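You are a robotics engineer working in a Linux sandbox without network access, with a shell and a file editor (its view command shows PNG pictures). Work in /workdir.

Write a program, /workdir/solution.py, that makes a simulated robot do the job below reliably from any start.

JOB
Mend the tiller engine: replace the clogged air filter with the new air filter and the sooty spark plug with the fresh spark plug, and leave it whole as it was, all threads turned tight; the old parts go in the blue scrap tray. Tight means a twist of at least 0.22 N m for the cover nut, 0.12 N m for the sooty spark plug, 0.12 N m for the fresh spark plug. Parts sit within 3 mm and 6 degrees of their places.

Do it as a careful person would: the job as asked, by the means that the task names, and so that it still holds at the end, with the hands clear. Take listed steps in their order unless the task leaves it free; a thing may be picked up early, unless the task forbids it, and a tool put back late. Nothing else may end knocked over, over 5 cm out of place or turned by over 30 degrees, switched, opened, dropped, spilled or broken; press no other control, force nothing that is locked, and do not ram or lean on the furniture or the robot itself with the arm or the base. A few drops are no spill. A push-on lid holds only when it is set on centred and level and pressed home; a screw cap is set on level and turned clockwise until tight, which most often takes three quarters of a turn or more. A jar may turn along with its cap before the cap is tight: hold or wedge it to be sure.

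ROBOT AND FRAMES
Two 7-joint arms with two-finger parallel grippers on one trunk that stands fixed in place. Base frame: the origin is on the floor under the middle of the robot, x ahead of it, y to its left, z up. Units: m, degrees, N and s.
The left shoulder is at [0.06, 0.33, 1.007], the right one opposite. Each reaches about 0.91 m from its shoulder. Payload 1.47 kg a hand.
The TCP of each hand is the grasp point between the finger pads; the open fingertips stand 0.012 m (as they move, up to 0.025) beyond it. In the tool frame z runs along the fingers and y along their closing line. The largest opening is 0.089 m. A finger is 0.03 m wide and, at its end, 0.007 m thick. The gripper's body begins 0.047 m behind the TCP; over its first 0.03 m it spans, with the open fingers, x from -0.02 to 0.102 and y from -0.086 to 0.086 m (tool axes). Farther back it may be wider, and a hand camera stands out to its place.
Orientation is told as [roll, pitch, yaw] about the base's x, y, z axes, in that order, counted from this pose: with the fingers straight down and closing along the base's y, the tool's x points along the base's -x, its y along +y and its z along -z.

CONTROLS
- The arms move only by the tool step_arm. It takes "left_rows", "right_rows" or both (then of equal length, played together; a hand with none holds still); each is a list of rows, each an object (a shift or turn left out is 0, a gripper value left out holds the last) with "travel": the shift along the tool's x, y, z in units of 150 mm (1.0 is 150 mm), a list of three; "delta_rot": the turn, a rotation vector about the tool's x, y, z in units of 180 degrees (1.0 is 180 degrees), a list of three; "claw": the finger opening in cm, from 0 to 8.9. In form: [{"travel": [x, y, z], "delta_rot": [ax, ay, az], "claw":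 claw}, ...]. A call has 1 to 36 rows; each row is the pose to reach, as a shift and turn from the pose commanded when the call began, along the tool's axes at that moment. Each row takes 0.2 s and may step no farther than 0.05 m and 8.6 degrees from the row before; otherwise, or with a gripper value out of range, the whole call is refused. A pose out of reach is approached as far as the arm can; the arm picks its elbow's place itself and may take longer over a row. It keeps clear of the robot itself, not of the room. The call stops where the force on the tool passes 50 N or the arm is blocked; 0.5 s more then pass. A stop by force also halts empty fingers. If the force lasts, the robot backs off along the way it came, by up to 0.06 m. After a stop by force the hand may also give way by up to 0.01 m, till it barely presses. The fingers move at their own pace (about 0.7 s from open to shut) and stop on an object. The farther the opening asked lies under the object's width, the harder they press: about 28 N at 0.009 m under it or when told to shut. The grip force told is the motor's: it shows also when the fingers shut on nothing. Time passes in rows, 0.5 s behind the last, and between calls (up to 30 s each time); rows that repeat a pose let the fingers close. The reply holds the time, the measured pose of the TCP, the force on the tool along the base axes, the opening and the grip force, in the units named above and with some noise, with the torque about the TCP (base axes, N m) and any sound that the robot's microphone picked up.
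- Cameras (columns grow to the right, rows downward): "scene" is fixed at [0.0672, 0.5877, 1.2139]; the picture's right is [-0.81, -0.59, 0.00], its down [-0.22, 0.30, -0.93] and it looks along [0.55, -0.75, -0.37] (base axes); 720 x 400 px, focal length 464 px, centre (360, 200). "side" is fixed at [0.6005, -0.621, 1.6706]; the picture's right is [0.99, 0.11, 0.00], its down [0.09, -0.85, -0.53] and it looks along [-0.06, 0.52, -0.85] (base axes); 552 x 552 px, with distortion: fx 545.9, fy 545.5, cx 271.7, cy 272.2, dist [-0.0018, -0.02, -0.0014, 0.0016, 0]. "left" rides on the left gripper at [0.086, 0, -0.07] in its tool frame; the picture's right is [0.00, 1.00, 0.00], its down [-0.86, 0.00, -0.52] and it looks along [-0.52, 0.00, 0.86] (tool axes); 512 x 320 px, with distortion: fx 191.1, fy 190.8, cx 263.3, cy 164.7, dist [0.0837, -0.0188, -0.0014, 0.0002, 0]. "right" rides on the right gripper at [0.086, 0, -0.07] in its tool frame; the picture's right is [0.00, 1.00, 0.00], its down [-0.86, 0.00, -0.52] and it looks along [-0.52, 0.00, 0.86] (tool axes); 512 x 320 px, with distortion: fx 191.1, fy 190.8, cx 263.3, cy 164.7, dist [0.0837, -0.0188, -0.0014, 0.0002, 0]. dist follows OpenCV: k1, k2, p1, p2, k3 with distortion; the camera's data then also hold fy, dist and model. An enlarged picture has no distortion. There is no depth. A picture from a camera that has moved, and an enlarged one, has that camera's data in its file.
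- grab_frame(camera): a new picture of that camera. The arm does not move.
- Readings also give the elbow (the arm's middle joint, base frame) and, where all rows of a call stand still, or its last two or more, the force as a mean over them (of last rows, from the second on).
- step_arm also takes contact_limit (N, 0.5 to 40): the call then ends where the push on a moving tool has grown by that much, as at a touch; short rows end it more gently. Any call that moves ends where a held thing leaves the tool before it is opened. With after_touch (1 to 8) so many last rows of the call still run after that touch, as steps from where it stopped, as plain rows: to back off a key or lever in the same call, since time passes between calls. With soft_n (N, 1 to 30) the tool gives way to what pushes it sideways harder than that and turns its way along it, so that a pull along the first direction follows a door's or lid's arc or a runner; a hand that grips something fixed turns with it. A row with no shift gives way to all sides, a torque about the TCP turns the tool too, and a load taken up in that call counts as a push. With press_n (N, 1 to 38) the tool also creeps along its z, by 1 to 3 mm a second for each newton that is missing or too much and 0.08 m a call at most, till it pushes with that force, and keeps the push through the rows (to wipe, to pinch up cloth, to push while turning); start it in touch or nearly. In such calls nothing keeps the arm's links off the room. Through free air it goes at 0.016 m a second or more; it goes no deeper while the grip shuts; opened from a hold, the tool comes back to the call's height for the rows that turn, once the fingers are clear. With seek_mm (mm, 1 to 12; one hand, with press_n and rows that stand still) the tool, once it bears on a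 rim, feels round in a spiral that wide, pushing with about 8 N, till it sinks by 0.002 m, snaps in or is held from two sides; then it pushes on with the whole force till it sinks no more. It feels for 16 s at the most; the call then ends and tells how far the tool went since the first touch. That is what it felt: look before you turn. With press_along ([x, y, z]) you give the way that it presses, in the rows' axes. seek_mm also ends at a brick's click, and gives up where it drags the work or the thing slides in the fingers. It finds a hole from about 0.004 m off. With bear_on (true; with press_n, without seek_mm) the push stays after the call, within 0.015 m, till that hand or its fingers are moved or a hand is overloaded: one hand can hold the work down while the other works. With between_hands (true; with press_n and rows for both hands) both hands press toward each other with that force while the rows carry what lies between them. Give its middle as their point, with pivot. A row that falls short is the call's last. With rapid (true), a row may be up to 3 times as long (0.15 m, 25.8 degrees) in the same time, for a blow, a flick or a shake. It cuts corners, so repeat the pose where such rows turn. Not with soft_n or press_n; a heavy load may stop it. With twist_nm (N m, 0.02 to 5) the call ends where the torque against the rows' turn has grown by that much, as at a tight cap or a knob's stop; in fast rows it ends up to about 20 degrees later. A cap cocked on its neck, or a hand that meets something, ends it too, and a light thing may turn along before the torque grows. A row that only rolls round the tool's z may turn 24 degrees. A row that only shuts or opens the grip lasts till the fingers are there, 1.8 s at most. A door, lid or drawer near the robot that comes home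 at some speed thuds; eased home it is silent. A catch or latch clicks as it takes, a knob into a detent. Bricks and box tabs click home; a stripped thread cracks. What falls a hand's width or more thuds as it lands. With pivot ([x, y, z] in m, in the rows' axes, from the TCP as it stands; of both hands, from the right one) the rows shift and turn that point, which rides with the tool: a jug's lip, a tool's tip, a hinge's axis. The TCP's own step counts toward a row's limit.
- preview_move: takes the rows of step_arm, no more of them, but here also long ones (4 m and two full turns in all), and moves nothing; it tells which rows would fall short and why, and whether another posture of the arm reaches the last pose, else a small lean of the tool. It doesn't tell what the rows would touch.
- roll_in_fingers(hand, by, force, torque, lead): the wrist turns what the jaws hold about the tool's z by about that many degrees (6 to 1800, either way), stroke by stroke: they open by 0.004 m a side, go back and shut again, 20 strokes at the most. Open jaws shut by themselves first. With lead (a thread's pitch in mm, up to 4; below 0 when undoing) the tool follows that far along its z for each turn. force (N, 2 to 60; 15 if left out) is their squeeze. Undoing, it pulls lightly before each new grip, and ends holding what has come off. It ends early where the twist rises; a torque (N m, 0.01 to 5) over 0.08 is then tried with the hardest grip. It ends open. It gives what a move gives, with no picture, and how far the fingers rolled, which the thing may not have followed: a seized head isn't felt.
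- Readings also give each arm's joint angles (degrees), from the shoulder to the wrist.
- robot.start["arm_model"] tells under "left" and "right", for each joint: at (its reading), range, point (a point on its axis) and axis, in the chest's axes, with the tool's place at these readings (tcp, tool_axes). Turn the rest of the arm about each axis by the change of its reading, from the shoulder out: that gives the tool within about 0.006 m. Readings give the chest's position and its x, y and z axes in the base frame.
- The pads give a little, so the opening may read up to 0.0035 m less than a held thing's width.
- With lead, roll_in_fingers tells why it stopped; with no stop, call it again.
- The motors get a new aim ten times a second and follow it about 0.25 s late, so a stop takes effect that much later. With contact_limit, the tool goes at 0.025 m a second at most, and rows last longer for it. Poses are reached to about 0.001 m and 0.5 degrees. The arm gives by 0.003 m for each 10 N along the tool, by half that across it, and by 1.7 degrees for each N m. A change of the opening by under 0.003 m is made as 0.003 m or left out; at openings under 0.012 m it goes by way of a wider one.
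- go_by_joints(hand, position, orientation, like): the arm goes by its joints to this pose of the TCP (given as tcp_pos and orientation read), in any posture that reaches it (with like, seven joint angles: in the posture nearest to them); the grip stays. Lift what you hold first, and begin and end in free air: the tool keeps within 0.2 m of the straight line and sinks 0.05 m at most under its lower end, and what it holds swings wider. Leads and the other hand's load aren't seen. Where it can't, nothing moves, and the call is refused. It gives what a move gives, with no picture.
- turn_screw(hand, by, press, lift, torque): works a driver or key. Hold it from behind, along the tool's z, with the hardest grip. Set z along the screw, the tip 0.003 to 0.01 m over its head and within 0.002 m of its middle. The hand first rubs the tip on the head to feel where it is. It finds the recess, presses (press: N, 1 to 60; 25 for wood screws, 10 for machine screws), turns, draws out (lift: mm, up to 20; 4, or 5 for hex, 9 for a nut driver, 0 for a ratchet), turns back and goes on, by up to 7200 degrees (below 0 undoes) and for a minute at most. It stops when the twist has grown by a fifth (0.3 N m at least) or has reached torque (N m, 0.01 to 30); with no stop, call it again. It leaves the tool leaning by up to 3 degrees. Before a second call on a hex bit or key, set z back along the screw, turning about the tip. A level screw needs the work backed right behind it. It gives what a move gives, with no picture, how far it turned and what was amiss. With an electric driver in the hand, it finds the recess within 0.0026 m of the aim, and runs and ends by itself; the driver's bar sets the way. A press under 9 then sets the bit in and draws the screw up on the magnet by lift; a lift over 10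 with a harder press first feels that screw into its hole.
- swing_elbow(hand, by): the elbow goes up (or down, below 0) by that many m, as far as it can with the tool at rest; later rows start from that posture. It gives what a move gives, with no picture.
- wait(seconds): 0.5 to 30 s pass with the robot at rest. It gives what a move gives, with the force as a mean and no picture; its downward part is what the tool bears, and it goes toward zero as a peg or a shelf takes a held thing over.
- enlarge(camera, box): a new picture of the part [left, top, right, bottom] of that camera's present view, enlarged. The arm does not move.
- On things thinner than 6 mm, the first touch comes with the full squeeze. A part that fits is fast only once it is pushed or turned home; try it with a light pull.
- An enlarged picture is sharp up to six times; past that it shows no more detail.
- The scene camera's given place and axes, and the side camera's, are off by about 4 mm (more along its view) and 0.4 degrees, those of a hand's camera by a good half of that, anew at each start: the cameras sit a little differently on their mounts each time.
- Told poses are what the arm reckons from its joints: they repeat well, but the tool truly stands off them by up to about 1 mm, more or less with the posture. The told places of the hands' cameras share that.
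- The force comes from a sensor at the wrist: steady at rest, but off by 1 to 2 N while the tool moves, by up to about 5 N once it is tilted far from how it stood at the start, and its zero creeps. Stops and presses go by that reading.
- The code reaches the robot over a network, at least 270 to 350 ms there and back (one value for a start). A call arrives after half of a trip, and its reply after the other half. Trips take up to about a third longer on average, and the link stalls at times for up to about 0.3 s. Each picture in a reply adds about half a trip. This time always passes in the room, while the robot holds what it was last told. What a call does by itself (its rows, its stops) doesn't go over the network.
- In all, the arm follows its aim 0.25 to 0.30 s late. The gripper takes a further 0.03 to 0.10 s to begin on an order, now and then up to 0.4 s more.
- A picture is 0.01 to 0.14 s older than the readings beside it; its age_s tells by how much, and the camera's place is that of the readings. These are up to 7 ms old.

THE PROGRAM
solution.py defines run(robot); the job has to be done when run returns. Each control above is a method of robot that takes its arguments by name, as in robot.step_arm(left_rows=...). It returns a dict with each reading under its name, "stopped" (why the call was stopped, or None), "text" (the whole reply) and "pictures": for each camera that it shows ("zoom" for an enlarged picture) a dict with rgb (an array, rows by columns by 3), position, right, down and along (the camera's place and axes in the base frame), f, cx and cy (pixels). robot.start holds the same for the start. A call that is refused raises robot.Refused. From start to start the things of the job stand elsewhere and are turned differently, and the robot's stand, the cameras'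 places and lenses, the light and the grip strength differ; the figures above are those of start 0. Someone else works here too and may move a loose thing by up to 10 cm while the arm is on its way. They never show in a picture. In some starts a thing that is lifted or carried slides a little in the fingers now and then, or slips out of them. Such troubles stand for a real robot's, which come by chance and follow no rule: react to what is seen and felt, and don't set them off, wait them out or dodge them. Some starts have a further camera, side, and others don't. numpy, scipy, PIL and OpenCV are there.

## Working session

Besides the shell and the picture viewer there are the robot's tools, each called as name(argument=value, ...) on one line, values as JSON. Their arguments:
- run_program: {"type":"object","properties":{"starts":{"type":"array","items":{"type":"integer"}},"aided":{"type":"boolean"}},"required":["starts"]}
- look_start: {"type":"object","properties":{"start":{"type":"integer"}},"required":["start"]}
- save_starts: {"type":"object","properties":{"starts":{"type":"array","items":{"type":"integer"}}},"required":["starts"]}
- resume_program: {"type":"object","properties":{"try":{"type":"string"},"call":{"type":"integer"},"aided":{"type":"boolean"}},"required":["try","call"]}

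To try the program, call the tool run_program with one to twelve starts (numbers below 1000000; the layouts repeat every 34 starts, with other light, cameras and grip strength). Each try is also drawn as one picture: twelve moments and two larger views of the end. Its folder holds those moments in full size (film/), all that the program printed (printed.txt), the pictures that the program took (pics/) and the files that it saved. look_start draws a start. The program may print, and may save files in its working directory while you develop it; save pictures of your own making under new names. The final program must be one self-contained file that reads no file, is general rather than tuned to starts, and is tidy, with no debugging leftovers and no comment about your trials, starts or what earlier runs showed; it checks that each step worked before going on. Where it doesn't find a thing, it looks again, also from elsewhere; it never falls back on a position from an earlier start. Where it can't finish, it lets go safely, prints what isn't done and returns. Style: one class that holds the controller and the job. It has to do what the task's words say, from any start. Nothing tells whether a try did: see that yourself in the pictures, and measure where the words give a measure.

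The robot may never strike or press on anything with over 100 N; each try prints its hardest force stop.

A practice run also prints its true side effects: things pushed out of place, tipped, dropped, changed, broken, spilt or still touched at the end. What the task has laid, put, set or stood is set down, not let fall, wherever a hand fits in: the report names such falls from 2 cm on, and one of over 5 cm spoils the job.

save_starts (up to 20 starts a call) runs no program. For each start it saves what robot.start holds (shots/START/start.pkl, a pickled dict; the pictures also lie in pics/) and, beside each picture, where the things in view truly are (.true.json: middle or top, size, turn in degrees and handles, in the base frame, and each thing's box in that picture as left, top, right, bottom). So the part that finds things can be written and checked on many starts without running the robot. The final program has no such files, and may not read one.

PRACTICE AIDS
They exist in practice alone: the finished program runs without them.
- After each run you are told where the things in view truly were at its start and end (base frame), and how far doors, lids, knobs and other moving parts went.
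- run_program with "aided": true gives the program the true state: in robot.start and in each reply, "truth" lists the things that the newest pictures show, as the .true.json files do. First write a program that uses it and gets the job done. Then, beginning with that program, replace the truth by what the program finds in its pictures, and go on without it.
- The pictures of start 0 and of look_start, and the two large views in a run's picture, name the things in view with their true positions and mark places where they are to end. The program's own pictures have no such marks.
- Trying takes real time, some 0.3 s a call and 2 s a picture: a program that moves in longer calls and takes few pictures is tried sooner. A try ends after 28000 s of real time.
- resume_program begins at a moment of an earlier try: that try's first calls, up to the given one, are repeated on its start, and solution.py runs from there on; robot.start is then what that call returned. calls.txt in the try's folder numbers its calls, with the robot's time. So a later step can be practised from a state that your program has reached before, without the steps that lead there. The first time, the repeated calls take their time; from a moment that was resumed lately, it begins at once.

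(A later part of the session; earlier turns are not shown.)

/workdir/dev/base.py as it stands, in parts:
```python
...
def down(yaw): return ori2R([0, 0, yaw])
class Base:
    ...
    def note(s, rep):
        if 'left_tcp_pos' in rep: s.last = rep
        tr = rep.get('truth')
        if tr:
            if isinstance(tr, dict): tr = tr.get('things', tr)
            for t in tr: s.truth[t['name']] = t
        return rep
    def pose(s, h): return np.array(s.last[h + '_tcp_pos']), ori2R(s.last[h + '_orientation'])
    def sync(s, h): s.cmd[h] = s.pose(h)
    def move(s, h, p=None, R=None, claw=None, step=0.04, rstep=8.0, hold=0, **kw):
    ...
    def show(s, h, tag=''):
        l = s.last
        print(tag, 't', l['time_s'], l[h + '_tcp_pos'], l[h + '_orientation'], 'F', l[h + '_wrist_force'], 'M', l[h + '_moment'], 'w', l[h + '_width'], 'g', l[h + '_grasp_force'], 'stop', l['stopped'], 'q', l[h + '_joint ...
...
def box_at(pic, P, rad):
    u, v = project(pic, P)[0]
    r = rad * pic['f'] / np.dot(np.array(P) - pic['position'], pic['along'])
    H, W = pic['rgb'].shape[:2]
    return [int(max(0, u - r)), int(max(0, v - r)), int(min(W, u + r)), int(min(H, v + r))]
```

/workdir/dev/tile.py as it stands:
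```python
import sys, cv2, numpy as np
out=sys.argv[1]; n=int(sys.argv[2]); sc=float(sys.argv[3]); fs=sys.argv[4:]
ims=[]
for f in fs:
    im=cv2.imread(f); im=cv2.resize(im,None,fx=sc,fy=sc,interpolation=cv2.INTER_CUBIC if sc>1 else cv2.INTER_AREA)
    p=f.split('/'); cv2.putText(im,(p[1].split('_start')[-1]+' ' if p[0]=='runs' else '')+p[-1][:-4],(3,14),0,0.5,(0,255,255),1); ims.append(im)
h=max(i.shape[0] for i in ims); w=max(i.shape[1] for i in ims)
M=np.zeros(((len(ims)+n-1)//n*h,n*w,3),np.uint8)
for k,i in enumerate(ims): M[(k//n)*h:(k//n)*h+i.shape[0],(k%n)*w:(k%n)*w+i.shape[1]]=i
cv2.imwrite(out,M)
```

run_program(starts=[2], aided=true)

```text
start 2: the program ran to its end; ended at 64 s after 31 calls; force stops 0; side effects: te nut is still touched; picture: runs/004_start2/film.png
truly, at the start (base frame, m): new air filter middle [0.735, -0.227, 0.764], turned 100.0 degrees; air cleaner cover middle [0.6, -0.132, 0.865], turned -90.0 degrees; fresh spark plug middle [0.706, -0.149, 0.749], turned -75.0 degrees; cover nut middle [0.6, -0.132, 0.909], turned -90.0 degrees; sooty spark plug middle [0.6, -0.012, 0.895], turned -90.0 degrees; blue scrap tray top [0.61, 0.22, 0.744], turned -90.0 degrees
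truly, at the end (base frame, m): new air filter middle [0.735, -0.227, 0.764], turned 100.0 degrees; air cleaner cover middle [0.6, -0.132, 0.866], turned -90.0 degrees; fresh spark plug middle [0.706, -0.149, 0.749], turned -75.0 degrees; cover nut middle [0.6, -0.132, 0.909], turned -31.0 degrees; sooty spark plug middle [0.6, -0.012, 0.895], turned -90.0 degrees; blue scrap tray top [0.61, 0.22, 0.744], turned -90.0 degrees; leaflet middle [0.952, -0.019, 0.873], turned -80.0 degrees; scrap tray middle [0.61, 0.22, 0.755], turned -90.0 degrees
0.1314, 0.9257] [0.2, -0.1, -80.0] F [3.0, 0.7, 0.0] M [0.05, -0.16, -0.02] w 0.0181 g 28.0 stop None q [43.0, 24.1, -27.2, 95.0, 11.9, 63.6, -87.4]
time_s: 58.8
left_tcp_pos: [0.3756, 0.1099, 1.1361]
left_orientation: [0.1, 0.1, 0.0]
left_wrist_force: [0.0, 0.2, 0.2]
left_moment: [-0.03, -0.01, 0.0]
left_width: 0.0888
left_grasp_force: 0.0
left_joint angles: [54.9, -17.2, -16.0, 105.9, -4.8, 90.9, -140.5]
left_elbow: [0.0502, 0.3701, 1.302]
right_tcp_pos: [0.5995, -0.1314, 0.9257]
right_orientation: [0.2, -0.1, -80.0]
right_wrist_force: [3.0, 0.7, 0.0]
right_moment: [0.05, -0.16, -0.02]
right_width: 0.0181
right_grasp_force: 28.0
right_joint angles: [43.0, 24.1, -27.2, 95.0, 11.9, 63.6, -87.4]
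right_elbow: [0.1948, -0.2369, 1.2549]
right joints allow a turn about the tool's z of: [290.0, -90.0]
chest position: [0.0002, 0.0, 1.0069]
chest axes: [[1.0, 0.0, -0.0001], [0.0, 1.0, 0.0], [0.0001, 0.0, 1.0]]
undo t 60.8 [0.5993, -0.1315, 0.9257] [0.2, -0.2, -59.7] F [4.0, 1.2, 0.0] M [0.01, -0.1, 0.04] w 0.0181 g 28.1 stop None q [41.8, 23.7, -25.8, 95.2, 11.2, 63.3, -107.3]
undo t 62.9 [0.599, -0.1315, 0.9257] [0.1, -0.2, -29.7] F [3.5, -0.8, -0.1] M [-0.01, 0.02, -0.01] w 0.0181 g 28.2 stop None q [37.1, 22.9, -20.1, 95.3, 8.5, 63.1, -135.7]
{'new air filter': {'name': 'new air filter', 'centre': [0.735, -0.227, 0.764], 'size': [0.056, 0.055, 0.048], 'yaw': 100.0, 'tilt': 0, 'foot_top_z': [0.74, 0.788]}, 'air cleaner cover': {'name': 'air cleaner cover', 'centre': [0.6, -0.132, 0.866], 'size': [0.074, 0.074, 0.067], 'yaw': -90.0, 'tilt': 0, 'foot_top_z': [0.832, 0.899]}, 'fresh spark plug': {'name': 'fresh spark plug', 'centre': [0.706, -0.149, 0.749], 'size': [0.024, 0.021, 0.064], 'yaw': -75.0, 'tilt': 98, 'foot_top_z': [0.734, 0.764]}, 'cover nut': {'name': 'cover nut', 'centre': [0.6, -0.132, 0.909], 'size': [0.038, 0.018, 0.02], 'yaw': -31.0, 'tilt': 0, 'foot_top_z': [0.899, 0.919]}, 'sooty spark plug': {'name': 'sooty spark plug', 'centre': [0.6, -0.012, 0.895], 'size': [0.024, 0.021, 0.064], 'yaw': -90.0, 'tilt': 0, 'foot_top_z': [0.863, 0.927]}, 'blue scrap tray': {'name': 'blue scrap tray', 'top': [0.61, 0.22, 0.744], 'size': [0.176, 0.136], 'yaw': -90.0}, 'leaflet': {'name': 'leaflet', 'centre': [0.952, -0.019, 0.873], 'size': [0.42, 0.193, 0.265], 'yaw': -80.0, 'tilt': 0, 'foot_top_z': [0.74, 1.005]}, 'scrap tray': {'name': 'scrap tray', 'centre': [0.61, 0.22, 0.755], 'size': [0.19, 0.15, 0.03], 'yaw': -90.0, 'tilt': 0, 'foot_top_z': [0.74, 0.77]}}
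```

```bash
cd /workdir; R=runs/004_start2; head -32 $R/printed.txt | cut -c1-600; python3 dev/tile.py dev/m1.png 3 0.8 $(ls $R/pics/*.png | grep -v 000_)
```

```text
{'stopped': None, 'text': 'right hand would fall short: row 1 (row 1: the arm is stretched; short by 0.099 m and 0.0 degrees; no clear posture reaches the last pose from here; it does with the tool turned by [0.0, -30.0, 0.0] degrees about the base axes)', 'right hand would fall short': 'row 1 (row 1: the arm is stretched; short by 0.099 m and 0.0 degrees; no clear posture reaches the last pose from here; it does with the tool turned by [0.0, -30.0, 0.0] degrees about the base axes)', 'truth': [{'name': 'new air filter', 'centre': [0.735, -0.227, 0.764], 'size': [0.056, 0.055, 0.048], 'yaw': 1
{'stopped': None, 'text': 'every row is in reach', 'every row is in reach': '', 'truth': [{'name': 'new air filter', 'centre': [0.735, -0.227, 0.764], 'size': [0.056, 0.055, 0.048], 'yaw': 100.0, 'tilt': 0, 'foot_top_z': [0.74, 0.788]}, {'name': 'air cleaner cover', 'centre': [0.6, -0.132, 0.865], 'size': [0.074, 0.074, 0.067], 'yaw': -90.0, 'tilt': 0, 'foot_top_z': [0.832, 0.899]}, {'name': 'fresh spark plug', 'centre': [0.706, -0.149, 0.749], 'size': [0.024, 0.021, 0.064], 'yaw': -75.0, 'tilt': 98, 'foot_top_z': [0.734, 0.764]}, {'name': 'cover nut', 'centre': [0.6, -0.132, 0.909], 'size': [
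touch 0.0888 t 12.2 [0.4798, -0.4201, 0.7523] [0.0, 0.0, -60.1] F [0.2, 0.1, 0.3] M [0.02, 0.01, 0.01] w 0.0888 g 0.0 stop stopped in row 26 (right hand): the force on the tool changed by as much as was asked; the commanded pose now lies on the row's line, as far along as the tool got q [29.3, 21.9, -38.9, 136.2, 28.4, 29.5, -152.6]
stopped in row 26 (right hand): the force on the tool changed by as much as was asked; the commanded pose now lies on the row's line, as far along as the tool got
touch 0.07 t 19.6 [0.4798, -0.4196, 0.7587] [0.0, 0.0, -60.1] F [0.0, -0.1, 0.5] M [0.03, 0.0, 0.01] w 0.0699 g 0.5 stop stopped in row 19 (right hand): the force on the tool changed by as much as was asked; the commanded pose now lies on the row's line, as far along as the tool got q [29.5, 20.5, -39.4, 136.4, 26.3, 30.1, -151.1]
stopped in row 19 (right hand): the force on the tool changed by as much as was asked; the commanded pose now lies on the row's line, as far along as the tool got
touch 0.056 t 26.5 [0.4798, -0.4204, 0.7619] [0.0, 0.0, -59.6] F [0.1, -0.2, 0.1] M [0.01, 0.0, 0.0] w 0.0561 g 0.1 stop stopped in row 16 (right hand): the force on the tool changed by as much as was asked; the commanded pose now lies on the row's line, as far along as the tool got q [29.1, 19.8, -39.2, 136.5, 25.1, 30.3, -150.8]
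stopped in row 16 (right hand): the force on the tool changed by as much as was asked; the commanded pose now lies on the row's line, as far along as the tool got
touch 0.04 t 32.9 [0.4802, -0.4195, 0.7641] [0.0, 0.0, -60.1] F [0.2, 0.0, 0.2] M [0.0, 0.03, 0.0] w 0.0399 g 0.0 stop stopped in row 14 (right hand): the force on the tool changed by as much as was asked; the commanded pose now lies on the row's line, as far along as the tool got q [29.0, 19.3, -39.1, 136.5, 24.3, 30.6, -149.6]
stopped in row 14 (right hand): the force on the tool changed by as much as was asked; the commanded pose now lies on the row's line, as far along as the tool got
touch 0.02 t 39.2 [0.4804, -0.4199, 0.7651] [0.0, 0.0, -60.2] F [-0.1, 0.1, 0.6] M [0.0, -0.01, 0.0] w 0.0199 g 0.1 stop stopped in row 13 (right hand): the force on the tool changed by as much as was asked; the commanded pose now lies on the row's line, as far along as the tool got q [28.6, 19.0, -38.8, 136.5, 23.7, 30.7, -149.2]
stopped in row 13 (right hand): the force on the tool changed by as much as was asked; the commanded pose now lies on the row's line, as far along as the tool got
touch 0.0 t 45.6 [0.4799, -0.4203, 0.7641] [0.0, 0.0, -60.2] F [0.1, 0.3, 0.3] M [-0.03, 0.02, 0.0] w 0.0 g 22.4 stop stopped in row 14 (right hand): the force on the tool changed by as much as was asked; the commanded pose now lies on the row's line, as far along as the tool got q [27.9, 19.0, -38.2, 136.6, 23.5, 30.4, -149.1]
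stopped in row 14 (right hand): the force on the tool changed by as much as was asked; the commanded pose now lies on the row's line, as far along as the tool got
 t 51.3 [0.5989, -0.1313, 0.9999] [-0.1, -0.1, -89.7] F [0.3, -0.3, 0.5] M [0.03, 0.01, 0.0] w 0.0399 g 0.0 stop None q [45.1, 22.2, -31.1, 85.8, 11.6, 75.3, -77.4]
 t 53.8 [0.5983, -0.1313, 0.9253] [-0.1, 0.1, -89.7] F [0.0, -0.1, -0.1] M [0.02, 0.0, 0.0] w 0.0399 g 0.1 stop None q [44.4, 24.4, -29.0, 95.0, 13.0, 64.0, -78.5]
grip t 56.1 [0.5997, -0.1314, 0.9256] [0.2, 0.1, -89.7] F [4.1, 0.8, 0.1] M [0.01, -0.06, 0.01] w 0.0181 g 27.6 stop None q [44.4, 24.4, -29.0, 95.0, 13.0, 63.8, -78.6]
undo t 58.8 [0.5995, -0.1314, 0.9257] [0.2, -0.1, -80.0] F [3.0, 0.7, 0.0] M [0.05, -0.16, -0.02] w 0.0181 g 28.0 stop None q [43.0, 24.1, -27.2, 95.0, 11.9, 63.6, -87.4]
time_s: 58.8
left_tcp_pos: [0.3756, 0.1099, 1.1361]
left_orientation: [0.1, 0.1, 0.0]
left_wrist_force: [0.0, 0.2, 0.2]
left_moment: [-0.03, -0.01, 0.0]
left_width: 0.0888
left_grasp_force: 0.0
left_joint angles: [54.9, -17.2, -16.0, 105.9, -4.8, 90.9, -140.5]
left_elbow: [0.0502, 0.3701, 1.302]
right_tcp_pos: [0.5995, -0.1314, 0.9257]
right_orientation: [0.2, -0.1, -80.0]
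right_wrist_force: [3.0, 0.7, 0.0]
right_moment: [0.05, -0.16, -0.02]
right_width: 0.0181
```

View /workdir/dev/m1.png

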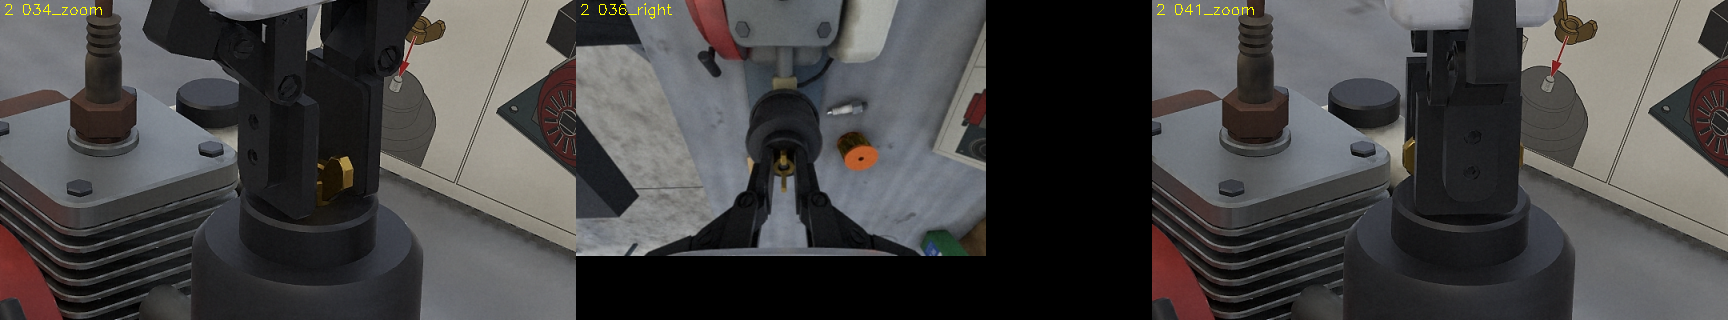

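```bash
cd /workdir; cat >> dev/base.py <<'E'
def _go(s, h, p=None, R=None, tol=0.0004, **kw):
    p = s.cmd[h][0] if p is None else np.array(p, float); R = s.cmd[h][1] if R is None else R
    rep = s.move(h, p, R, **kw)
    for k in range(4):
        if rep['stopped']: return rep
        pm, Rm = s.pose(h)
        if np.linalg.norm(pm - p) < tol and np.degrees(Rot.from_matrix(Rm.T @ R).magnitude()) < 0.25: break
        s.sync(h); rep = s.move(h, p, R)
    return rep
Base.go = _go
def _t(s, n):
    t = s.truth[n]; return f"{n}: {t['centre']} yaw {t['yaw']} tilt {t['tilt']} {t['foot_top_z']}"
Base.t = _t
E
cat > dev/e3.py <<'E'
def run(robot):
    b = Base(robot); T = b.truth; h = 'right'
    c = np.array(T['cover nut']['centre']); sc = robot.start['pictures']['scene']
    b.move(h, c + [0, 0, 0.09], down(-270+90), claw=0.046); b.show(h)
    b.move(h, None, down(-270)); b.show(h)
    z = 0.899 + 0.0265
    b.go(h, [c[0], c[1], z], step=0.01); b.show(h)
    for k in range(14):
        b.move(h, claw=0.005); b.show(h, 'grip')
        b.move(h, None, down(-180), rstep=20)
        b.move(h, [c[0], c[1], z + 0.0004], down(-90), rstep=20, hold=2); b.show(h, f'undo {k}')
        b.move(h, [c[0], c[1], z + 0.003], hold=3); b.show(h, 'pull')
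        b.note(robot.enlarge(camera='scene', box=box_at(sc, c, 0.05))); print(b.t('cover nut'))
        if b.last['right_wrist_force'][2] > -2.5: break
        b.move(h, [c[0], c[1], z + 0.0005])
        b.move(h, claw=0.046)
        z += 0.0005
        b.move(h, None, down(-180), rstep=22)
        b.go(h, [c[0], c[1], z], down(-270), rstep=22)
    b.move(h, [c[0], c[1], z + 0.04], step=0.005); b.show(h, 'up')
    b.note(robot.enlarge(camera='scene', box=box_at(sc, c, 0.05))); print(b.t('cover nut'))
E
cat dev/base.py dev/e3.py > solution.py
```

```text
(no output)
```

run_program(starts=[2], aided=true)

```text
start 2: the program ran to its end; ended at 210 s after 141 calls; force stops 0; side effects: te nut is still touched; picture: runs/005_start2/film.png
truly, at the start (base frame, m): new air filter middle [0.735, -0.227, 0.764], turned 100.0 degrees; air cleaner cover middle [0.6, -0.132, 0.865], turned -90.0 degrees; fresh spark plug middle [0.706, -0.149, 0.749], turned -75.0 degrees; cover nut middle [0.6, -0.132, 0.909], turned -90.0 degrees; sooty spark plug middle [0.6, -0.012, 0.895], turned -90.0 degrees; blue scrap tray top [0.61, 0.22, 0.744], turned -90.0 degrees
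truly, at the end (base frame, m): new air filter middle [0.735, -0.227, 0.764], turned 100.0 degrees; air cleaner cover middle [0.6, -0.132, 0.865], turned -90.0 degrees; fresh spark plug middle [0.706, -0.149, 0.749], turned -75.0 degrees; cover nut middle [0.6, -0.132, 0.955], turned 87.0 degrees; sooty spark plug middle [0.6, -0.012, 0.895], turned -90.0 degrees; blue scrap tray top [0.61, 0.22, 0.744], turned -90.0 degrees; leaflet middle [0.952, -0.019, 0.873], turned -80.0 degrees; scrap tray middle [0.61, 0.22, 0.755], turned -90.0 degrees
0.9286] [0.2, 0.0, 89.9] F [0.4, 0.0, -0.1] M [-0.01, 0.05, 0.0] w 0.0181 g 27.8 stop None q [47.3, 25.5, -33.0, 94.0, 15.0, 65.2, 100.5]
undo 7 t 148.8 [0.5999, -0.132, 0.9292] [-0.1, -0.3, -90.0] F [-0.2, -0.7, -0.1] M [-0.03, -0.03, 0.04] w 0.0181 g 27.8 stop None q [24.9, 22.1, -5.5, 94.3, 2.1, 63.9, -71.2]
pull t 150.5 [0.5999, -0.132, 0.9292] [-0.1, -0.3, -90.0] F [0.9, 0.2, -4.9] M [0.03, -0.03, 0.01] w 0.0181 g 27.3 stop None q [24.9, 22.0, -5.5, 94.4, 2.0, 63.8, -71.1]
cover nut: [0.6, -0.132, 0.914] yaw -92.0 tilt 0 [0.904, 0.924]
grip t 163.0 [0.5997, -0.1322, 0.9295] [0.0, 0.2, 90.3] F [-1.6, -0.4, 0.1] M [0.04, 0.05, 0.01] w 0.0181 g 28.1 stop None q [46.6, 25.1, -31.9, 94.1, 14.1, 65.0, 100.7]
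undo 8 t 167.2 [0.5997, -0.132, 0.9301] [0.1, 0.0, -89.3] F [-2.6, 0.2, 0.1] M [0.06, -0.01, -0.04] w 0.0181 g 28.3 stop None q [23.7, 21.9, -4.2, 94.6, 1.7, 63.6, -71.7]
pull t 168.9 [0.5997, -0.132, 0.9301] [0.0, 0.0, -89.4] F [-2.0, 1.3, -4.1] M [0.04, -0.03, 0.03] w 0.0181 g 28.3 stop None q [23.8, 21.8, -4.3, 94.6, 1.8, 63.6, -71.6]
cover nut: [0.6, -0.132, 0.915] yaw 88.0 tilt 0 [0.905, 0.925]
grip t 181.8 [0.5998, -0.1319, 0.9305] [0.4, 0.0, 90.2] F [-2.4, -0.6, 0.3] M [0.02, 0.08, 0.01] w 0.0181 g 29.0 stop None q [47.1, 25.5, -32.8, 93.5, 15.0, 65.8, 100.2]
undo 9 t 186.0 [0.5999, -0.1322, 0.9311] [-0.3, 0.0, -89.8] F [-2.2, -1.9, 0.2] M [-0.06, -0.01, -0.02] w 0.0181 g 28.1 stop None q [24.9, 22.1, -5.7, 94.0, 2.5, 64.3, -71.7]
pull t 187.6 [0.5999, -0.1322, 0.9311] [-0.3, 0.0, -89.9] F [-1.5, -2.0, -3.8] M [-0.05, -0.04, 0.04] w 0.0181 g 27.7 stop None q [24.9, 22.1, -5.7, 94.0, 2.5, 64.3, -71.6]
cover nut: [0.6, -0.132, 0.915] yaw -92.0 tilt 0 [0.905, 0.925]
grip t 200.3 [0.5999, -0.1321, 0.9305] [0.0, 0.2, 89.8] F [0.8, 0.0, -0.1] M [0.01, 0.0, 0.0] w 0.0181 g 27.9 stop None q [48.1, 25.4, -33.8, 94.0, 15.0, 65.4, 100.7]
undo 10 t 204.5 [0.5996, -0.1318, 0.9308] [0.0, -0.1, -90.3] F [0.1, -0.6, 0.1] M [0.04, 0.01, 0.0] w 0.0181 g 27.9 stop None q [25.7, 21.9, -6.6, 94.4, 2.7, 63.9, -71.3]
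pull t 206.2 [0.5996, -0.1317, 0.9328] [0.0, 0.0, -90.3] F [0.1, -0.2, -0.6] M [0.04, 0.01, 0.01] w 0.0181 g 27.7 stop None q [25.7, 21.8, -6.6, 94.2, 2.7, 64.1, -71.2]
cover nut: [0.6, -0.132, 0.917] yaw 87.0 tilt 0 [0.907, 0.927]
up t 209.2 [0.5995, -0.1319, 0.9706] [0.0, 0.0, -90.3] F [0.1, -0.2, -0.4] M [0.03, 0.0, 0.0] w 0.0181 g 28.3 stop None q [25.5, 20.4, -6.4, 90.1, 2.3, 69.7, -71.0]
cover nut: [0.6, -0.132, 0.955] yaw 87.0 tilt 0 [0.945, 0.965]
```

```bash
cd /workdir; R=runs/005_start2; cut -c1-130 $R/printed.txt | head -34; tail -3 $R/calls.txt; python3 dev/tile.py dev/m1.png 3 0.8 $(ls $R/pics/*zoom.png | tail -3)
```

```text
 t 5.3 [0.6, -0.1319, 0.9995] [-0.1, 0.0, 179.8] F [0.0, -0.1, 0.4] M [0.02, 0.0, 0.01] w 0.0464 g 0.0 stop None q [44.1, 22.1, -3
 t 8.6 [0.5995, -0.1324, 0.9986] [0.0, 0.0, 90.1] F [-0.1, -0.1, 0.0] M [0.01, -0.01, 0.0] w 0.0464 g 0.1 stop None q [54.3, 25.2,
 t 12.2 [0.5998, -0.1321, 0.9256] [0.0, 0.0, 90.1] F [0.2, 0.0, -0.1] M [0.01, 0.03, 0.01] w 0.0464 g 0.0 stop None q [54.1, 27.7,
grip t 13.6 [0.5999, -0.1321, 0.9256] [0.0, 0.0, 90.1] F [0.3, 0.0, 0.0] M [0.03, 0.02, 0.0] w 0.0181 g 28.0 stop None q [54.1, 27
undo 0 t 17.8 [0.5998, -0.1323, 0.9261] [-0.1, -0.1, -89.9] F [0.0, -0.6, 0.0] M [-0.01, 0.01, 0.04] w 0.0181 g 27.9 stop None q [
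pull t 19.5 [0.5998, -0.1323, 0.9261] [-0.1, -0.1, -90.0] F [0.8, 0.1, -5.1] M [0.02, -0.04, 0.03] w 0.0181 g 27.8 stop None q [32
cover nut: [0.6, -0.132, 0.91] yaw 90.0 tilt 0 [0.9, 0.92]
grip t 32.1 [0.5997, -0.1314, 0.9263] [-0.1, -0.2, 90.0] F [-2.6, 0.6, 0.3] M [-0.03, 0.02, -0.01] w 0.0181 g 27.5 stop None q [54
undo 1 t 36.2 [0.5998, -0.1329, 0.9268] [-0.3, 0.2, -89.7] F [-2.1, -2.0, 0.3] M [-0.01, 0.02, 0.0] w 0.0181 g 28.1 stop None q [3
pull t 37.9 [0.5998, -0.1328, 0.9268] [-0.3, 0.1, -89.8] F [-1.6, -2.1, -4.0] M [-0.01, -0.09, 0.03] w 0.0181 g 28.0 stop None q [
cover nut: [0.6, -0.132, 0.91] yaw -90.0 tilt 0 [0.9, 0.92]
grip t 50.8 [0.5998, -0.1316, 0.9266] [0.1, 0.1, 90.2] F [-1.8, -0.2, 0.1] M [-0.02, 0.02, -0.01] w 0.0181 g 28.0 stop None q [51.
undo 2 t 54.9 [0.5997, -0.1325, 0.9272] [0.2, -0.1, -89.8] F [-3.6, -1.4, 1.6] M [-0.03, 0.0, -0.01] w 0.0181 g 28.1 stop None q [
pull t 56.6 [0.5998, -0.1325, 0.9272] [0.1, -0.1, -89.9] F [-2.1, -1.8, -4.0] M [0.0, -0.05, 0.05] w 0.0181 g 27.9 stop None q [30
cover nut: [0.6, -0.132, 0.911] yaw 89.0 tilt 0 [0.901, 0.921]
grip t 70.2 [0.5998, -0.132, 0.9264] [0.0, 0.2, 89.6] F [-0.8, -0.3, 0.0] M [0.05, 0.08, -0.02] w 0.0181 g 28.2 stop None q [50.9,
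undo 3 t 74.5 [0.5997, -0.1322, 0.9271] [0.2, -0.1, -90.2] F [-0.1, -0.6, -0.2] M [0.0, 0.0, 0.04] w 0.0181 g 28.1 stop None q [29
pull t 76.1 [0.5997, -0.1322, 0.9271] [0.1, -0.2, -90.3] F [-1.3, -2.1, -6.6] M [0.0, -0.04, 0.01] w 0.0181 g 27.6 stop None q [29
cover nut: [0.6, -0.132, 0.911] yaw -91.0 tilt 0 [0.901, 0.922]
grip t 88.6 [0.5997, -0.1313, 0.927] [0.0, 0.0, 90.3] F [0.6, 0.2, -0.1] M [0.02, -0.02, 0.01] w 0.0181 g 28.0 stop None q [51.9, 
undo 4 t 92.8 [0.5998, -0.1325, 0.9277] [0.0, 0.0, -89.8] F [0.7, -2.7, -0.1] M [-0.06, 0.05, -0.02] w 0.0181 g 28.1 stop None q [
pull t 94.5 [0.5998, -0.1325, 0.9277] [0.0, -0.1, -89.7] F [1.8, -2.3, -3.1] M [-0.04, 0.0, -0.02] w 0.0181 g 27.4 stop None q [28
cover nut: [0.6, -0.132, 0.912] yaw 89.0 tilt 0 [0.902, 0.922]
grip t 107.2 [0.5996, -0.1325, 0.9279] [0.0, 0.2, 90.1] F [1.8, 0.2, -0.1] M [0.02, 0.0, 0.0] w 0.0181 g 27.9 stop None q [51.6, 2
undo 5 t 111.3 [0.5997, -0.1314, 0.9287] [0.2, -0.1, -89.9] F [3.1, 2.1, -0.2] M [0.02, 0.06, -0.02] w 0.0181 g 28.1 stop None q [
pull t 113.0 [0.5997, -0.1314, 0.9287] [0.1, -0.1, -89.8] F [2.9, 2.8, -2.7] M [0.08, 0.0, -0.03] w 0.0181 g 27.5 stop None q [28.
cover nut: [0.6, -0.132, 0.913] yaw -91.0 tilt 0 [0.903, 0.923]
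grip t 126.0 [0.5998, -0.132, 0.9292] [0.1, 0.2, 90.0] F [-2.5, -0.4, 0.2] M [0.01, 0.06, 0.0] w 0.0181 g 28.0 stop None q [49.1, 
undo 6 t 130.2 [0.5999, -0.1321, 0.9297] [-0.2, -0.2, -89.8] F [-3.1, -1.9, 0.6] M [-0.01, 0.01, -0.02] w 0.0181 g 27.8 stop None 
pull t 131.9 [0.5999, -0.1321, 0.9297] [-0.2, -0.2, -89.8] F [-1.7, -1.9, -3.6] M [-0.01, -0.03, 0.04] w 0.0181 g 28.5 stop None q
cover nut: [0.6, -0.132, 0.913] yaw 88.0 tilt 0 [0.903, 0.923]
grip t 144.6 [0.6, -0.1321, 0.9286] [0.2, 0.0, 89.9] F [0.4, 0.0, -0.1] M [-0.01, 0.05, 0.0] w 0.0181 g 27.8 stop None q [47.3, 25
undo 7 t 148.8 [0.5999, -0.132, 0.9292] [-0.1, -0.3, -90.0] F [-0.2, -0.7, -0.1] M [-0.03, -0.03, 0.04] w 0.0181 g 27.8 stop None 
pull t 150.5 [0.5999, -0.132, 0.9292] [-0.1, -0.3, -90.0] F [0.9, 0.2, -4.9] M [0.03, -0.03, 0.01] w 0.0181 g 27.3 stop None q [24
139 206.5 s enlarge
140 209.2 s step_arm
141 209.5 s enlarge
```

View /workdir/dev/m1.png

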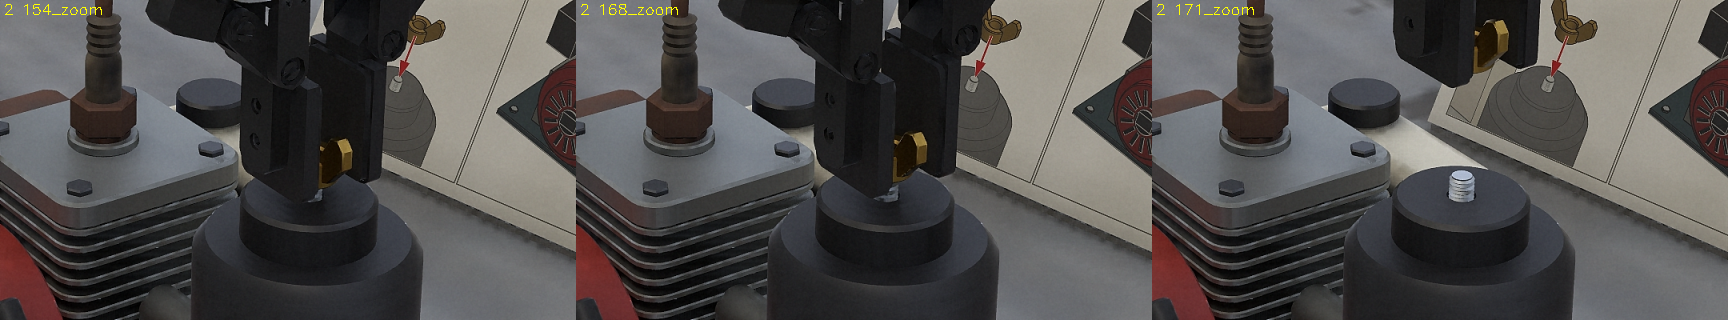

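```bash
cd /workdir; cat > dev/e4.py <<'E'
def run(robot):
    b = Base(robot); T = b.truth; h = 'right'
    c = np.array([0.6, -0.132, 0.909]); sc = b.note(robot.grab_frame(camera='scene'))['pictures']['scene']
    def zs(P, r=0.05): b.note(robot.enlarge(camera='scene', box=box_at(sc, P, r)))
    def zh(P, r=0.04):
        pic = b.note(robot.grab_frame(camera=h))['pictures'][h]
        b.note(robot.enlarge(camera=h, box=box_at(pic, P, r)))
    zh(c + [0, 0, 0.025], 0.04)
    b.move(h, [0.48, -0.42, 0.97]); b.go(h, [0.48, -0.42, 0.775])
    b.move(h, [0.48, -0.42, 0.755], step=0.001, contact_limit=2); b.show(h, 'nut down')
    b.move(h, claw=0.046); b.move(h, [0.48, -0.42, 0.82]); zh([0.48, -0.42, 0.75], 0.03)
    b.move(h, [0.48, -0.42, 0.98]); b.move(h, [0.6, -0.132, 0.98], claw=0.06)
    b.go(h, [0.6, -0.132, 0.95]); zh([0.6, -0.132, 0.9], 0.045)
    b.go(h, [0.6, -0.132, 0.912], step=0.01)
    b.move(h, claw=0.02); b.show(h, 'cover grip')
    b.move(h, [0.6, -0.132, 0.93], step=0.004); b.show(h, 'cover up'); zs(c + [0, 0, -0.03])
    b.move(h, [0.6, -0.132, 1.01], step=0.01); b.show(h, 'cover up'); zs(c + [0, 0, -0.03], 0.07); zh(c + [0, 0, 0.05], 0.07)
    b.move(h, [0.60, -0.42, 1.01]); b.go(h, [0.60, -0.42, 0.83])
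    b.move(h, [0.6, -0.42, 0.80], step=0.001, contact_limit=3); b.show(h, 'cover down')
    b.move(h, claw=0.08); b.move(h, [0.6, -0.42, 0.86]); zh([0.6, -0.42, 0.8], 0.05)
    b.move(h, [0.60, -0.42, 0.98]); b.go(h, [0.6, -0.132, 0.95]); zh([0.6, -0.132, 0.88], 0.05)
    print(b.truth)
    b.go(h, [0.6, -0.132, 0.885], step=0.01)
    b.move(h, claw=0.04); b.show(h, 'filter grip')
    b.move(h, [0.6, -0.132, 0.895], step=0.002); b.show(h, 'filter up')
    b.move(h, [0.6, -0.132, 0.98], step=0.01); b.show(h, 'filter up'); zs(c + [0, 0, -0.02], 0.07); zh(c + [0, 0, 0.03], 0.06)
    print(b.truth)
    b.move(h, [0.48, -0.32, 0.98]); b.go(h, [0.48, -0.32, 0.80])
    b.move(h, [0.48, -0.32, 0.77], step=0.001, contact_limit=3); b.show(h, 'filter down')
    b.move(h, claw=0.08); b.move(h, [0.48, -0.32, 0.98]);  b.go(h, [0.6, -0.132, 0.95]); zh([0.6, -0.132, 0.87], 0.05)
    zs(c + [0, 0, -0.06], 0.05)
    b.move(h, [0.6, -0.132, 0.98]); b.go(h, [0.6, -0.012, 0.98], claw=0.035); b.show(h)
    print(b.truth)
E
cat dev/base.py dev/e4.py > solution.py
```

```text
(no output)
```

resume_program(try="runs/005_start2", call=140, aided=true)

```text
start 2: the program ran to its end; ended at 322 s after 84 calls; force stops 0; side effects: none; picture: runs/006_start2/film.png
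truly, at the start (base frame, m): new air filter middle [0.735, -0.227, 0.764], turned 100.0 degrees; air cleaner cover middle [0.6, -0.132, 0.865], turned -90.0 degrees; fresh spark plug middle [0.706, -0.149, 0.749], turned -75.0 degrees; cover nut middle [0.6, -0.132, 0.909], turned -90.0 degrees; sooty spark plug middle [0.6, -0.012, 0.895], turned -90.0 degrees; blue scrap tray top [0.61, 0.22, 0.744], turned -90.0 degrees
truly, at the end (base frame, m): new air filter middle [0.735, -0.227, 0.764], turned 100.0 degrees; air cleaner cover middle [0.601, -0.419, 0.773], turned -91.0 degrees; fresh spark plug middle [0.706, -0.149, 0.749], turned -75.0 degrees; cover nut middle [0.48, -0.42, 0.75], turned 87.0 degrees; sooty spark plug middle [0.6, -0.012, 0.895], turned -90.0 degrees; blue scrap tray top [0.61, 0.22, 0.744], turned -90.0 degrees; scrap tray middle [0.61, 0.22, 0.755], turned -90.0 degrees; leaflet middle [0.952, -0.019, 0.873], turned -80.0 degrees
.927]}, 'blue scrap tray': {'name': 'blue scrap tray', 'top': [0.61, 0.22, 0.744], 'size': [0.176, 0.136], 'yaw': -90.0}, 'leaflet': {'name': 'leaflet', 'centre': [0.952, -0.019, 0.873], 'size': [0.42, 0.193, 0.265], 'yaw': -80.0, 'tilt': 0, 'foot_top_z': [0.74, 1.005]}, 'scrap tray': {'name': 'scrap tray', 'centre': [0.61, 0.22, 0.755], 'size': [0.19, 0.15, 0.03], 'yaw': -90.0, 'tilt': 0, 'foot_top_z': [0.74, 0.77]}, 'clogged air filter': {'name': 'clogged air filter', 'centre': [0.599, -0.132, 0.951], 'size': [0.056, 0.055, 0.048], 'yaw': -90.0, 'tilt': 0, 'foot_top_z': [0.927, 0.975]}}
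filter down t 304.3 [0.48, -0.3202, 0.7934] [0.3, 0.6, -90.3] F [0.0, -0.1, 0.2] M [0.02, -0.03, 0.0] w 0.0544 g 28.0 stop stopped in row 9 (right hand): the force on the tool changed by as much as was asked; the commanded pose now lies on the row's line, as far along as the tool got q [14.0, 8.7, -12.6, 139.4, 4.8, 31.8, -92.2]
 t 322.3 [0.5997, -0.0111, 0.9801] [0.6, 0.4, -90.0] F [0.2, -0.5, 0.0] M [0.08, 0.02, 0.01] w 0.0349 g 0.0 stop None q [29.8, 31.1, 1.1, 72.4, -0.5, 75.7, -59.2]
{'new air filter': {'name': 'new air filter', 'centre': [0.735, -0.227, 0.764], 'size': [0.056, 0.055, 0.048], 'yaw': 100.0, 'tilt': 0, 'foot_top_z': [0.74, 0.788]}, 'air cleaner cover': {'name': 'air cleaner cover', 'centre': [0.601, -0.419, 0.773], 'size': [0.074, 0.074, 0.067], 'yaw': -91.0, 'tilt': 0, 'foot_top_z': [0.74, 0.807]}, 'fresh spark plug': {'name': 'fresh spark plug', 'centre': [0.706, -0.149, 0.749], 'size': [0.024, 0.021, 0.064], 'yaw': -75.0, 'tilt': 98, 'foot_top_z': [0.734, 0.764]}, 'cover nut': {'name': 'cover nut', 'centre': [0.48, -0.42, 0.75], 'size': [0.038, 0.018, 0.02], 'yaw': 87.0, 'tilt': 0, 'foot_top_z': [0.74, 0.76]}, 'sooty spark plug': {'name': 'sooty spark plug', 'centre': [0.6, -0.012, 0.895], 'size': [0.024, 0.021, 0.064], 'yaw': -90.0, 'tilt': 0, 'foot_top_z': [0.863, 0.927]}, 'blue scrap tray': {'name': 'blue scrap tray', 'top': [0.61, 0.22, 0.744], 'size': [0.176, 0.136], 'yaw': -90.0}, 'leaflet': {'name': 'leaflet', 'centre': [0.952, -0.019, 0.873], 'size': [0.42, 0.193, 0.265], 'yaw': -80.0, 'tilt': 0, 'foot_top_z': [0.74, 1.005]}, 'scrap tray': {'name': 'scrap tray', 'centre': [0.61, 0.22, 0.755], 'size': [0.19, 0.15, 0.03], 'yaw': -90.0, 'tilt': 0, 'foot_top_z': [0.74, 0.77]}, 'clogged air filter': {'name': 'clogged air filter', 'centre': [0.48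, -0.32, 0.764], 'size': [0.056, 0.055, 0.048], 'yaw': -90.0, 'tilt': 0, 'foot_top_z': [0.74, 0.788]}}
```

```bash
cd /workdir; R=runs/006_start2; grep -v '^{' $R/printed.txt | cut -c1-140 ; grep -o "'clogged air filter': {[^}]*}" $R/printed.txt; tail -1 $R/calls.txt; python3 dev/tile.py dev/m1.png 3 0.85 $(ls $R/pics/*zoom.png | tail -12)
```

```text
nut down t 222.8 [0.4803, -0.4201, 0.7656] [0.2, 0.4, -90.2] F [0.1, -0.2, -0.3] M [0.03, 0.02, 0.01] w 0.0181 g 27.8 stop stopped in row 12
cover grip t 246.9 [0.5991, -0.132, 0.9112] [0.4, 0.7, -90.0] F [0.2, -0.2, 0.1] M [0.04, 0.01, 0.01] w 0.0441 g 27.4 stop None q [25.5, 22.
cover up t 248.8 [0.599, -0.1323, 0.9296] [0.4, 0.8, -90.0] F [0.2, -0.4, -0.9] M [0.05, 0.02, 0.0] w 0.0441 g 28.3 stop None q [25.4, 21.3,
cover up t 251.8 [0.5988, -0.1323, 1.0096] [0.4, 0.7, -90.0] F [0.3, -0.3, -1.0] M [0.05, 0.04, 0.01] w 0.0441 g 28.0 stop None q [24.8, 18.
cover down t 266.0 [0.6005, -0.4188, 0.8194] [0.3, 0.6, -90.3] F [0.3, -0.1, 0.1] M [0.07, -0.02, 0.01] w 0.0441 g 28.2 stop stopped in row 
filter grip t 286.8 [0.5997, -0.1324, 0.8854] [0.3, 0.6, -90.3] F [0.2, -0.2, -0.1] M [0.04, 0.0, 0.01] w 0.0544 g 28.0 stop None q [25.2, 2
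filter up t 288.9 [0.6, -0.1331, 0.8958] [0.3, 0.6, -90.3] F [0.2, -0.4, -0.6] M [0.05, 0.02, 0.01] w 0.0544 g 27.9 stop None q [25.1, 23.5,
filter up t 291.6 [0.599, -0.1324, 0.9807] [0.3, 0.6, -90.3] F [0.1, -0.1, -0.7] M [0.02, 0.0, 0.01] w 0.0544 g 27.7 stop None q [24.7, 19.5
filter down t 304.3 [0.48, -0.3202, 0.7934] [0.3, 0.6, -90.3] F [0.0, -0.1, 0.2] M [0.02, -0.03, 0.0] w 0.0544 g 28.0 stop stopped in row 9 
 t 322.3 [0.5997, -0.0111, 0.9801] [0.6, 0.4, -90.0] F [0.2, -0.5, 0.0] M [0.08, 0.02, 0.01] w 0.0349 g 0.0 stop None q [29.8, 31.1, 1.1, 72
'clogged air filter': {'name': 'clogged air filter', 'centre': [0.6, -0.132, 0.856], 'size': [0.056, 0.055, 0.048], 'yaw': -90.0, 'tilt': 0, 'foot_top_z': [0.832, 0.88]}
'clogged air filter': {'name': 'clogged air filter', 'centre': [0.599, -0.132, 0.951], 'size': [0.056, 0.055, 0.048], 'yaw': -90.0, 'tilt': 0, 'foot_top_z': [0.927, 0.975]}
'clogged air filter': {'name': 'clogged air filter', 'centre': [0.48, -0.32, 0.764], 'size': [0.056, 0.055, 0.048], 'yaw': -90.0, 'tilt': 0, 'foot_top_z': [0.74, 0.788]}
224 322.3 s step_arm
```

View /workdir/dev/m1.png

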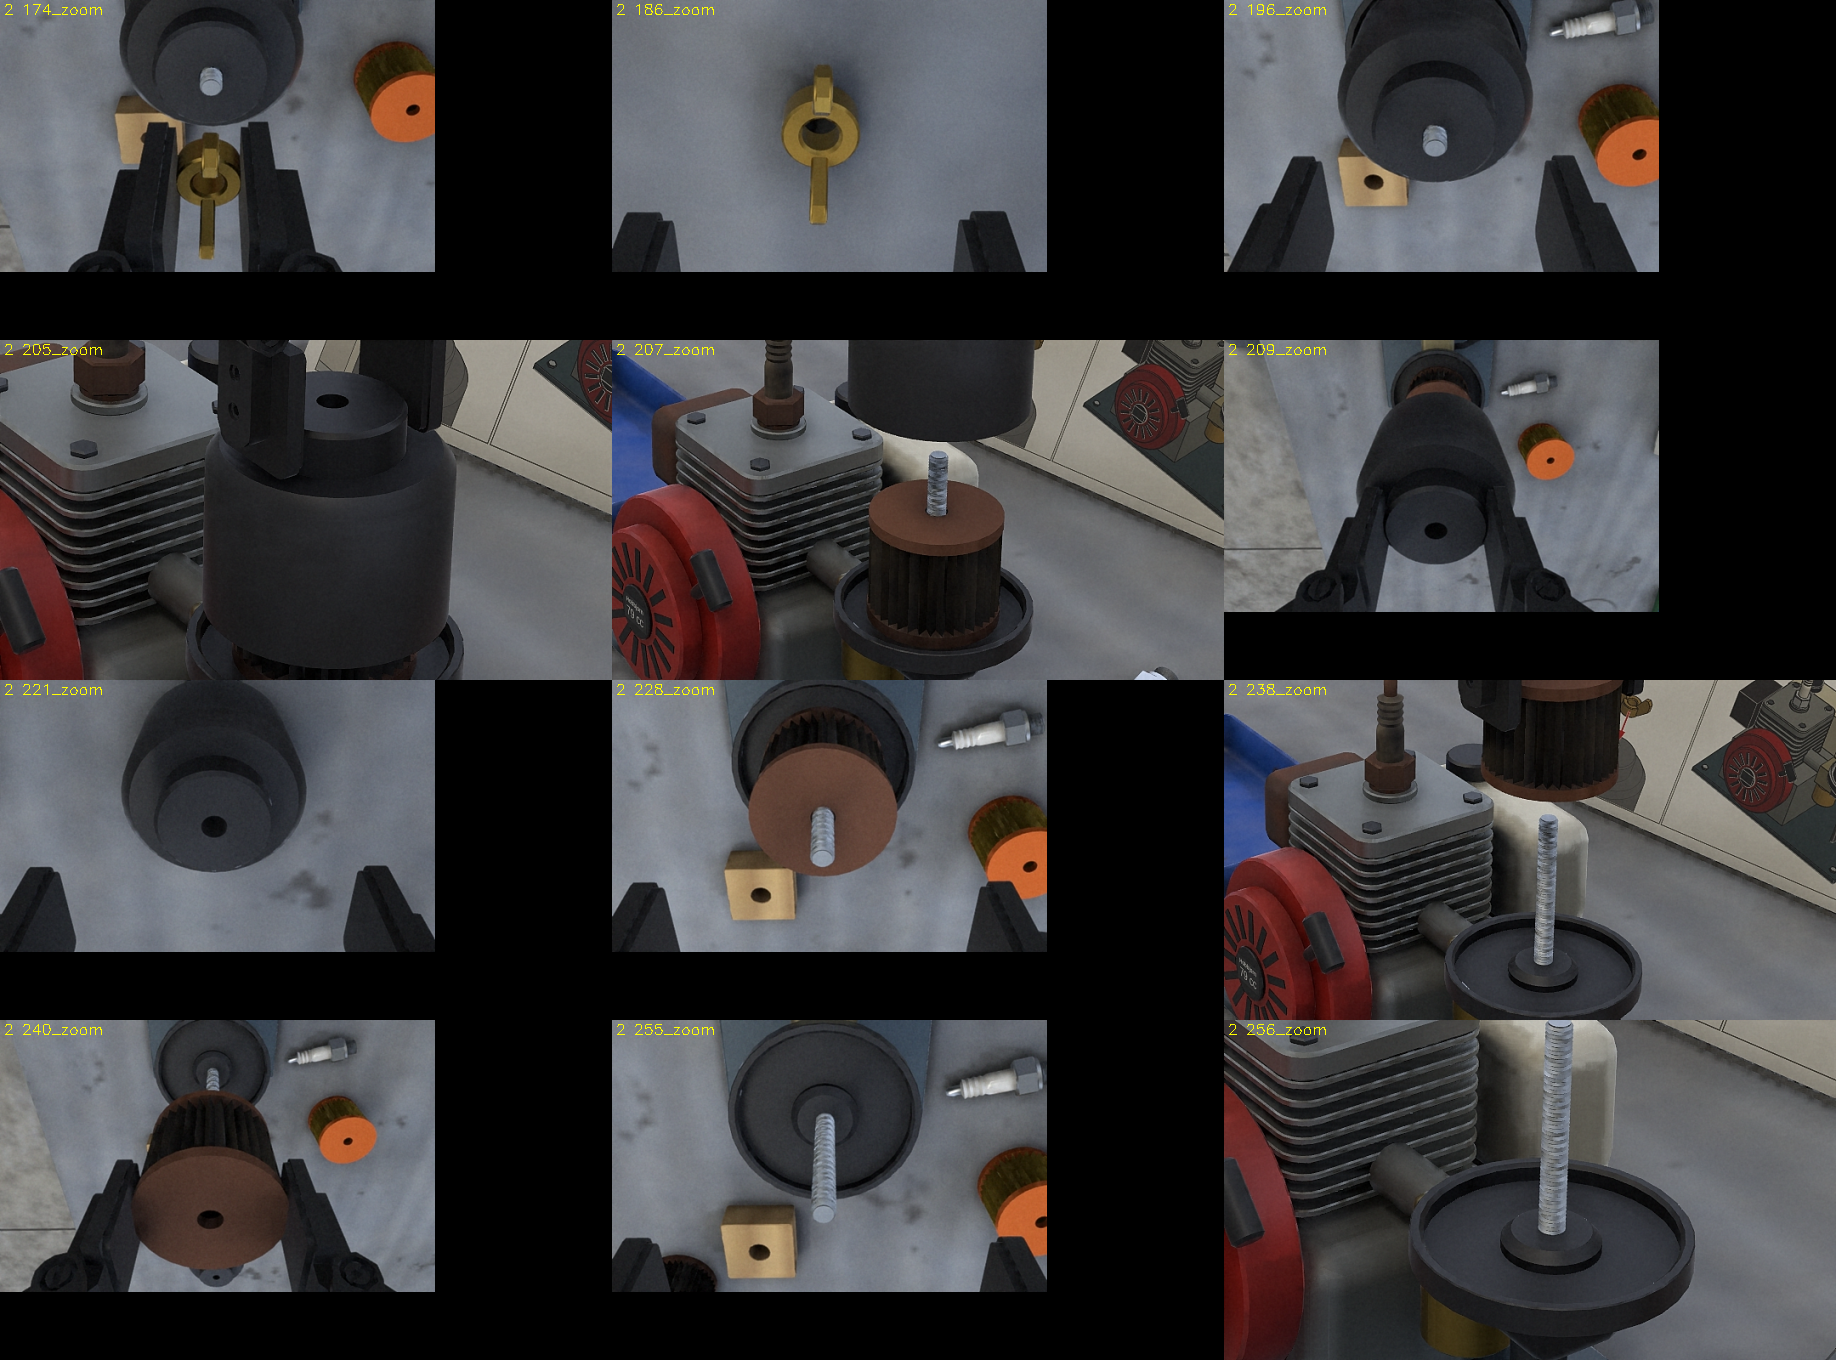

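```bash
cd /workdir; cat > dev/e5.py <<'E'
def run(robot):
    b = Base(robot); T = b.truth; h = 'right'
    c = np.array([0.6, -0.012, 0.895]); sc = b.note(robot.grab_frame(camera='scene'))['pictures']['scene']
    def zs(P, r=0.05): b.note(robot.enlarge(camera='scene', box=box_at(sc, P, r)))
    def zh(P, r=0.04):
        pic = b.note(robot.grab_frame(camera=h))['pictures'][h]
        b.note(robot.enlarge(camera=h, box=box_at(pic, P, r)))
    def sh(t): print(t, b.last['time_s'], b.last['right_tcp_pos'], b.last['right_orientation'])
    for ax in (0, 2):
        for sg in (1, -1):
            for k in range(6):
                d = np.zeros(3); d[ax] = 0.0003 * sg
                b.move(h, b.cmd[h][0] + d); sh(f'ax{ax} {sg}')
    b.go(h, [0.6, -0.012, 0.98], down(-90)); sh('go')
    b.note(robot.wait(seconds=2)); sh('wait')
    zs(c)
    b.go(h, [0.6, -0.012, 0.901], down(-90), step=0.01, claw=0.032); b.show(h)
    b.move(h, claw=0.01); b.show(h, 'grip'); zs(c)
    r = b.note(robot.roll_in_fingers(hand=h, by=-720, force=30, lead=-1.25)); b.show(h, 'roll'); print([l for l in r['text'].split('\n') if not l.startswith(('left', 'right_', 'chest'))])
    zs(c); print(b.t('sooty spark plug'))
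    r = b.note(robot.roll_in_fingers(hand=h, by=-1800, force=30, lead=-1.25)); b.show(h, 'roll'); print([l for l in r['text'].split('\n') if not l.startswith(('left', 'right_', 'chest'))])
    zs(c); print(b.t('sooty spark plug'))
E
cat dev/base.py dev/e5.py > solution.py
```

```text
(no output)
```

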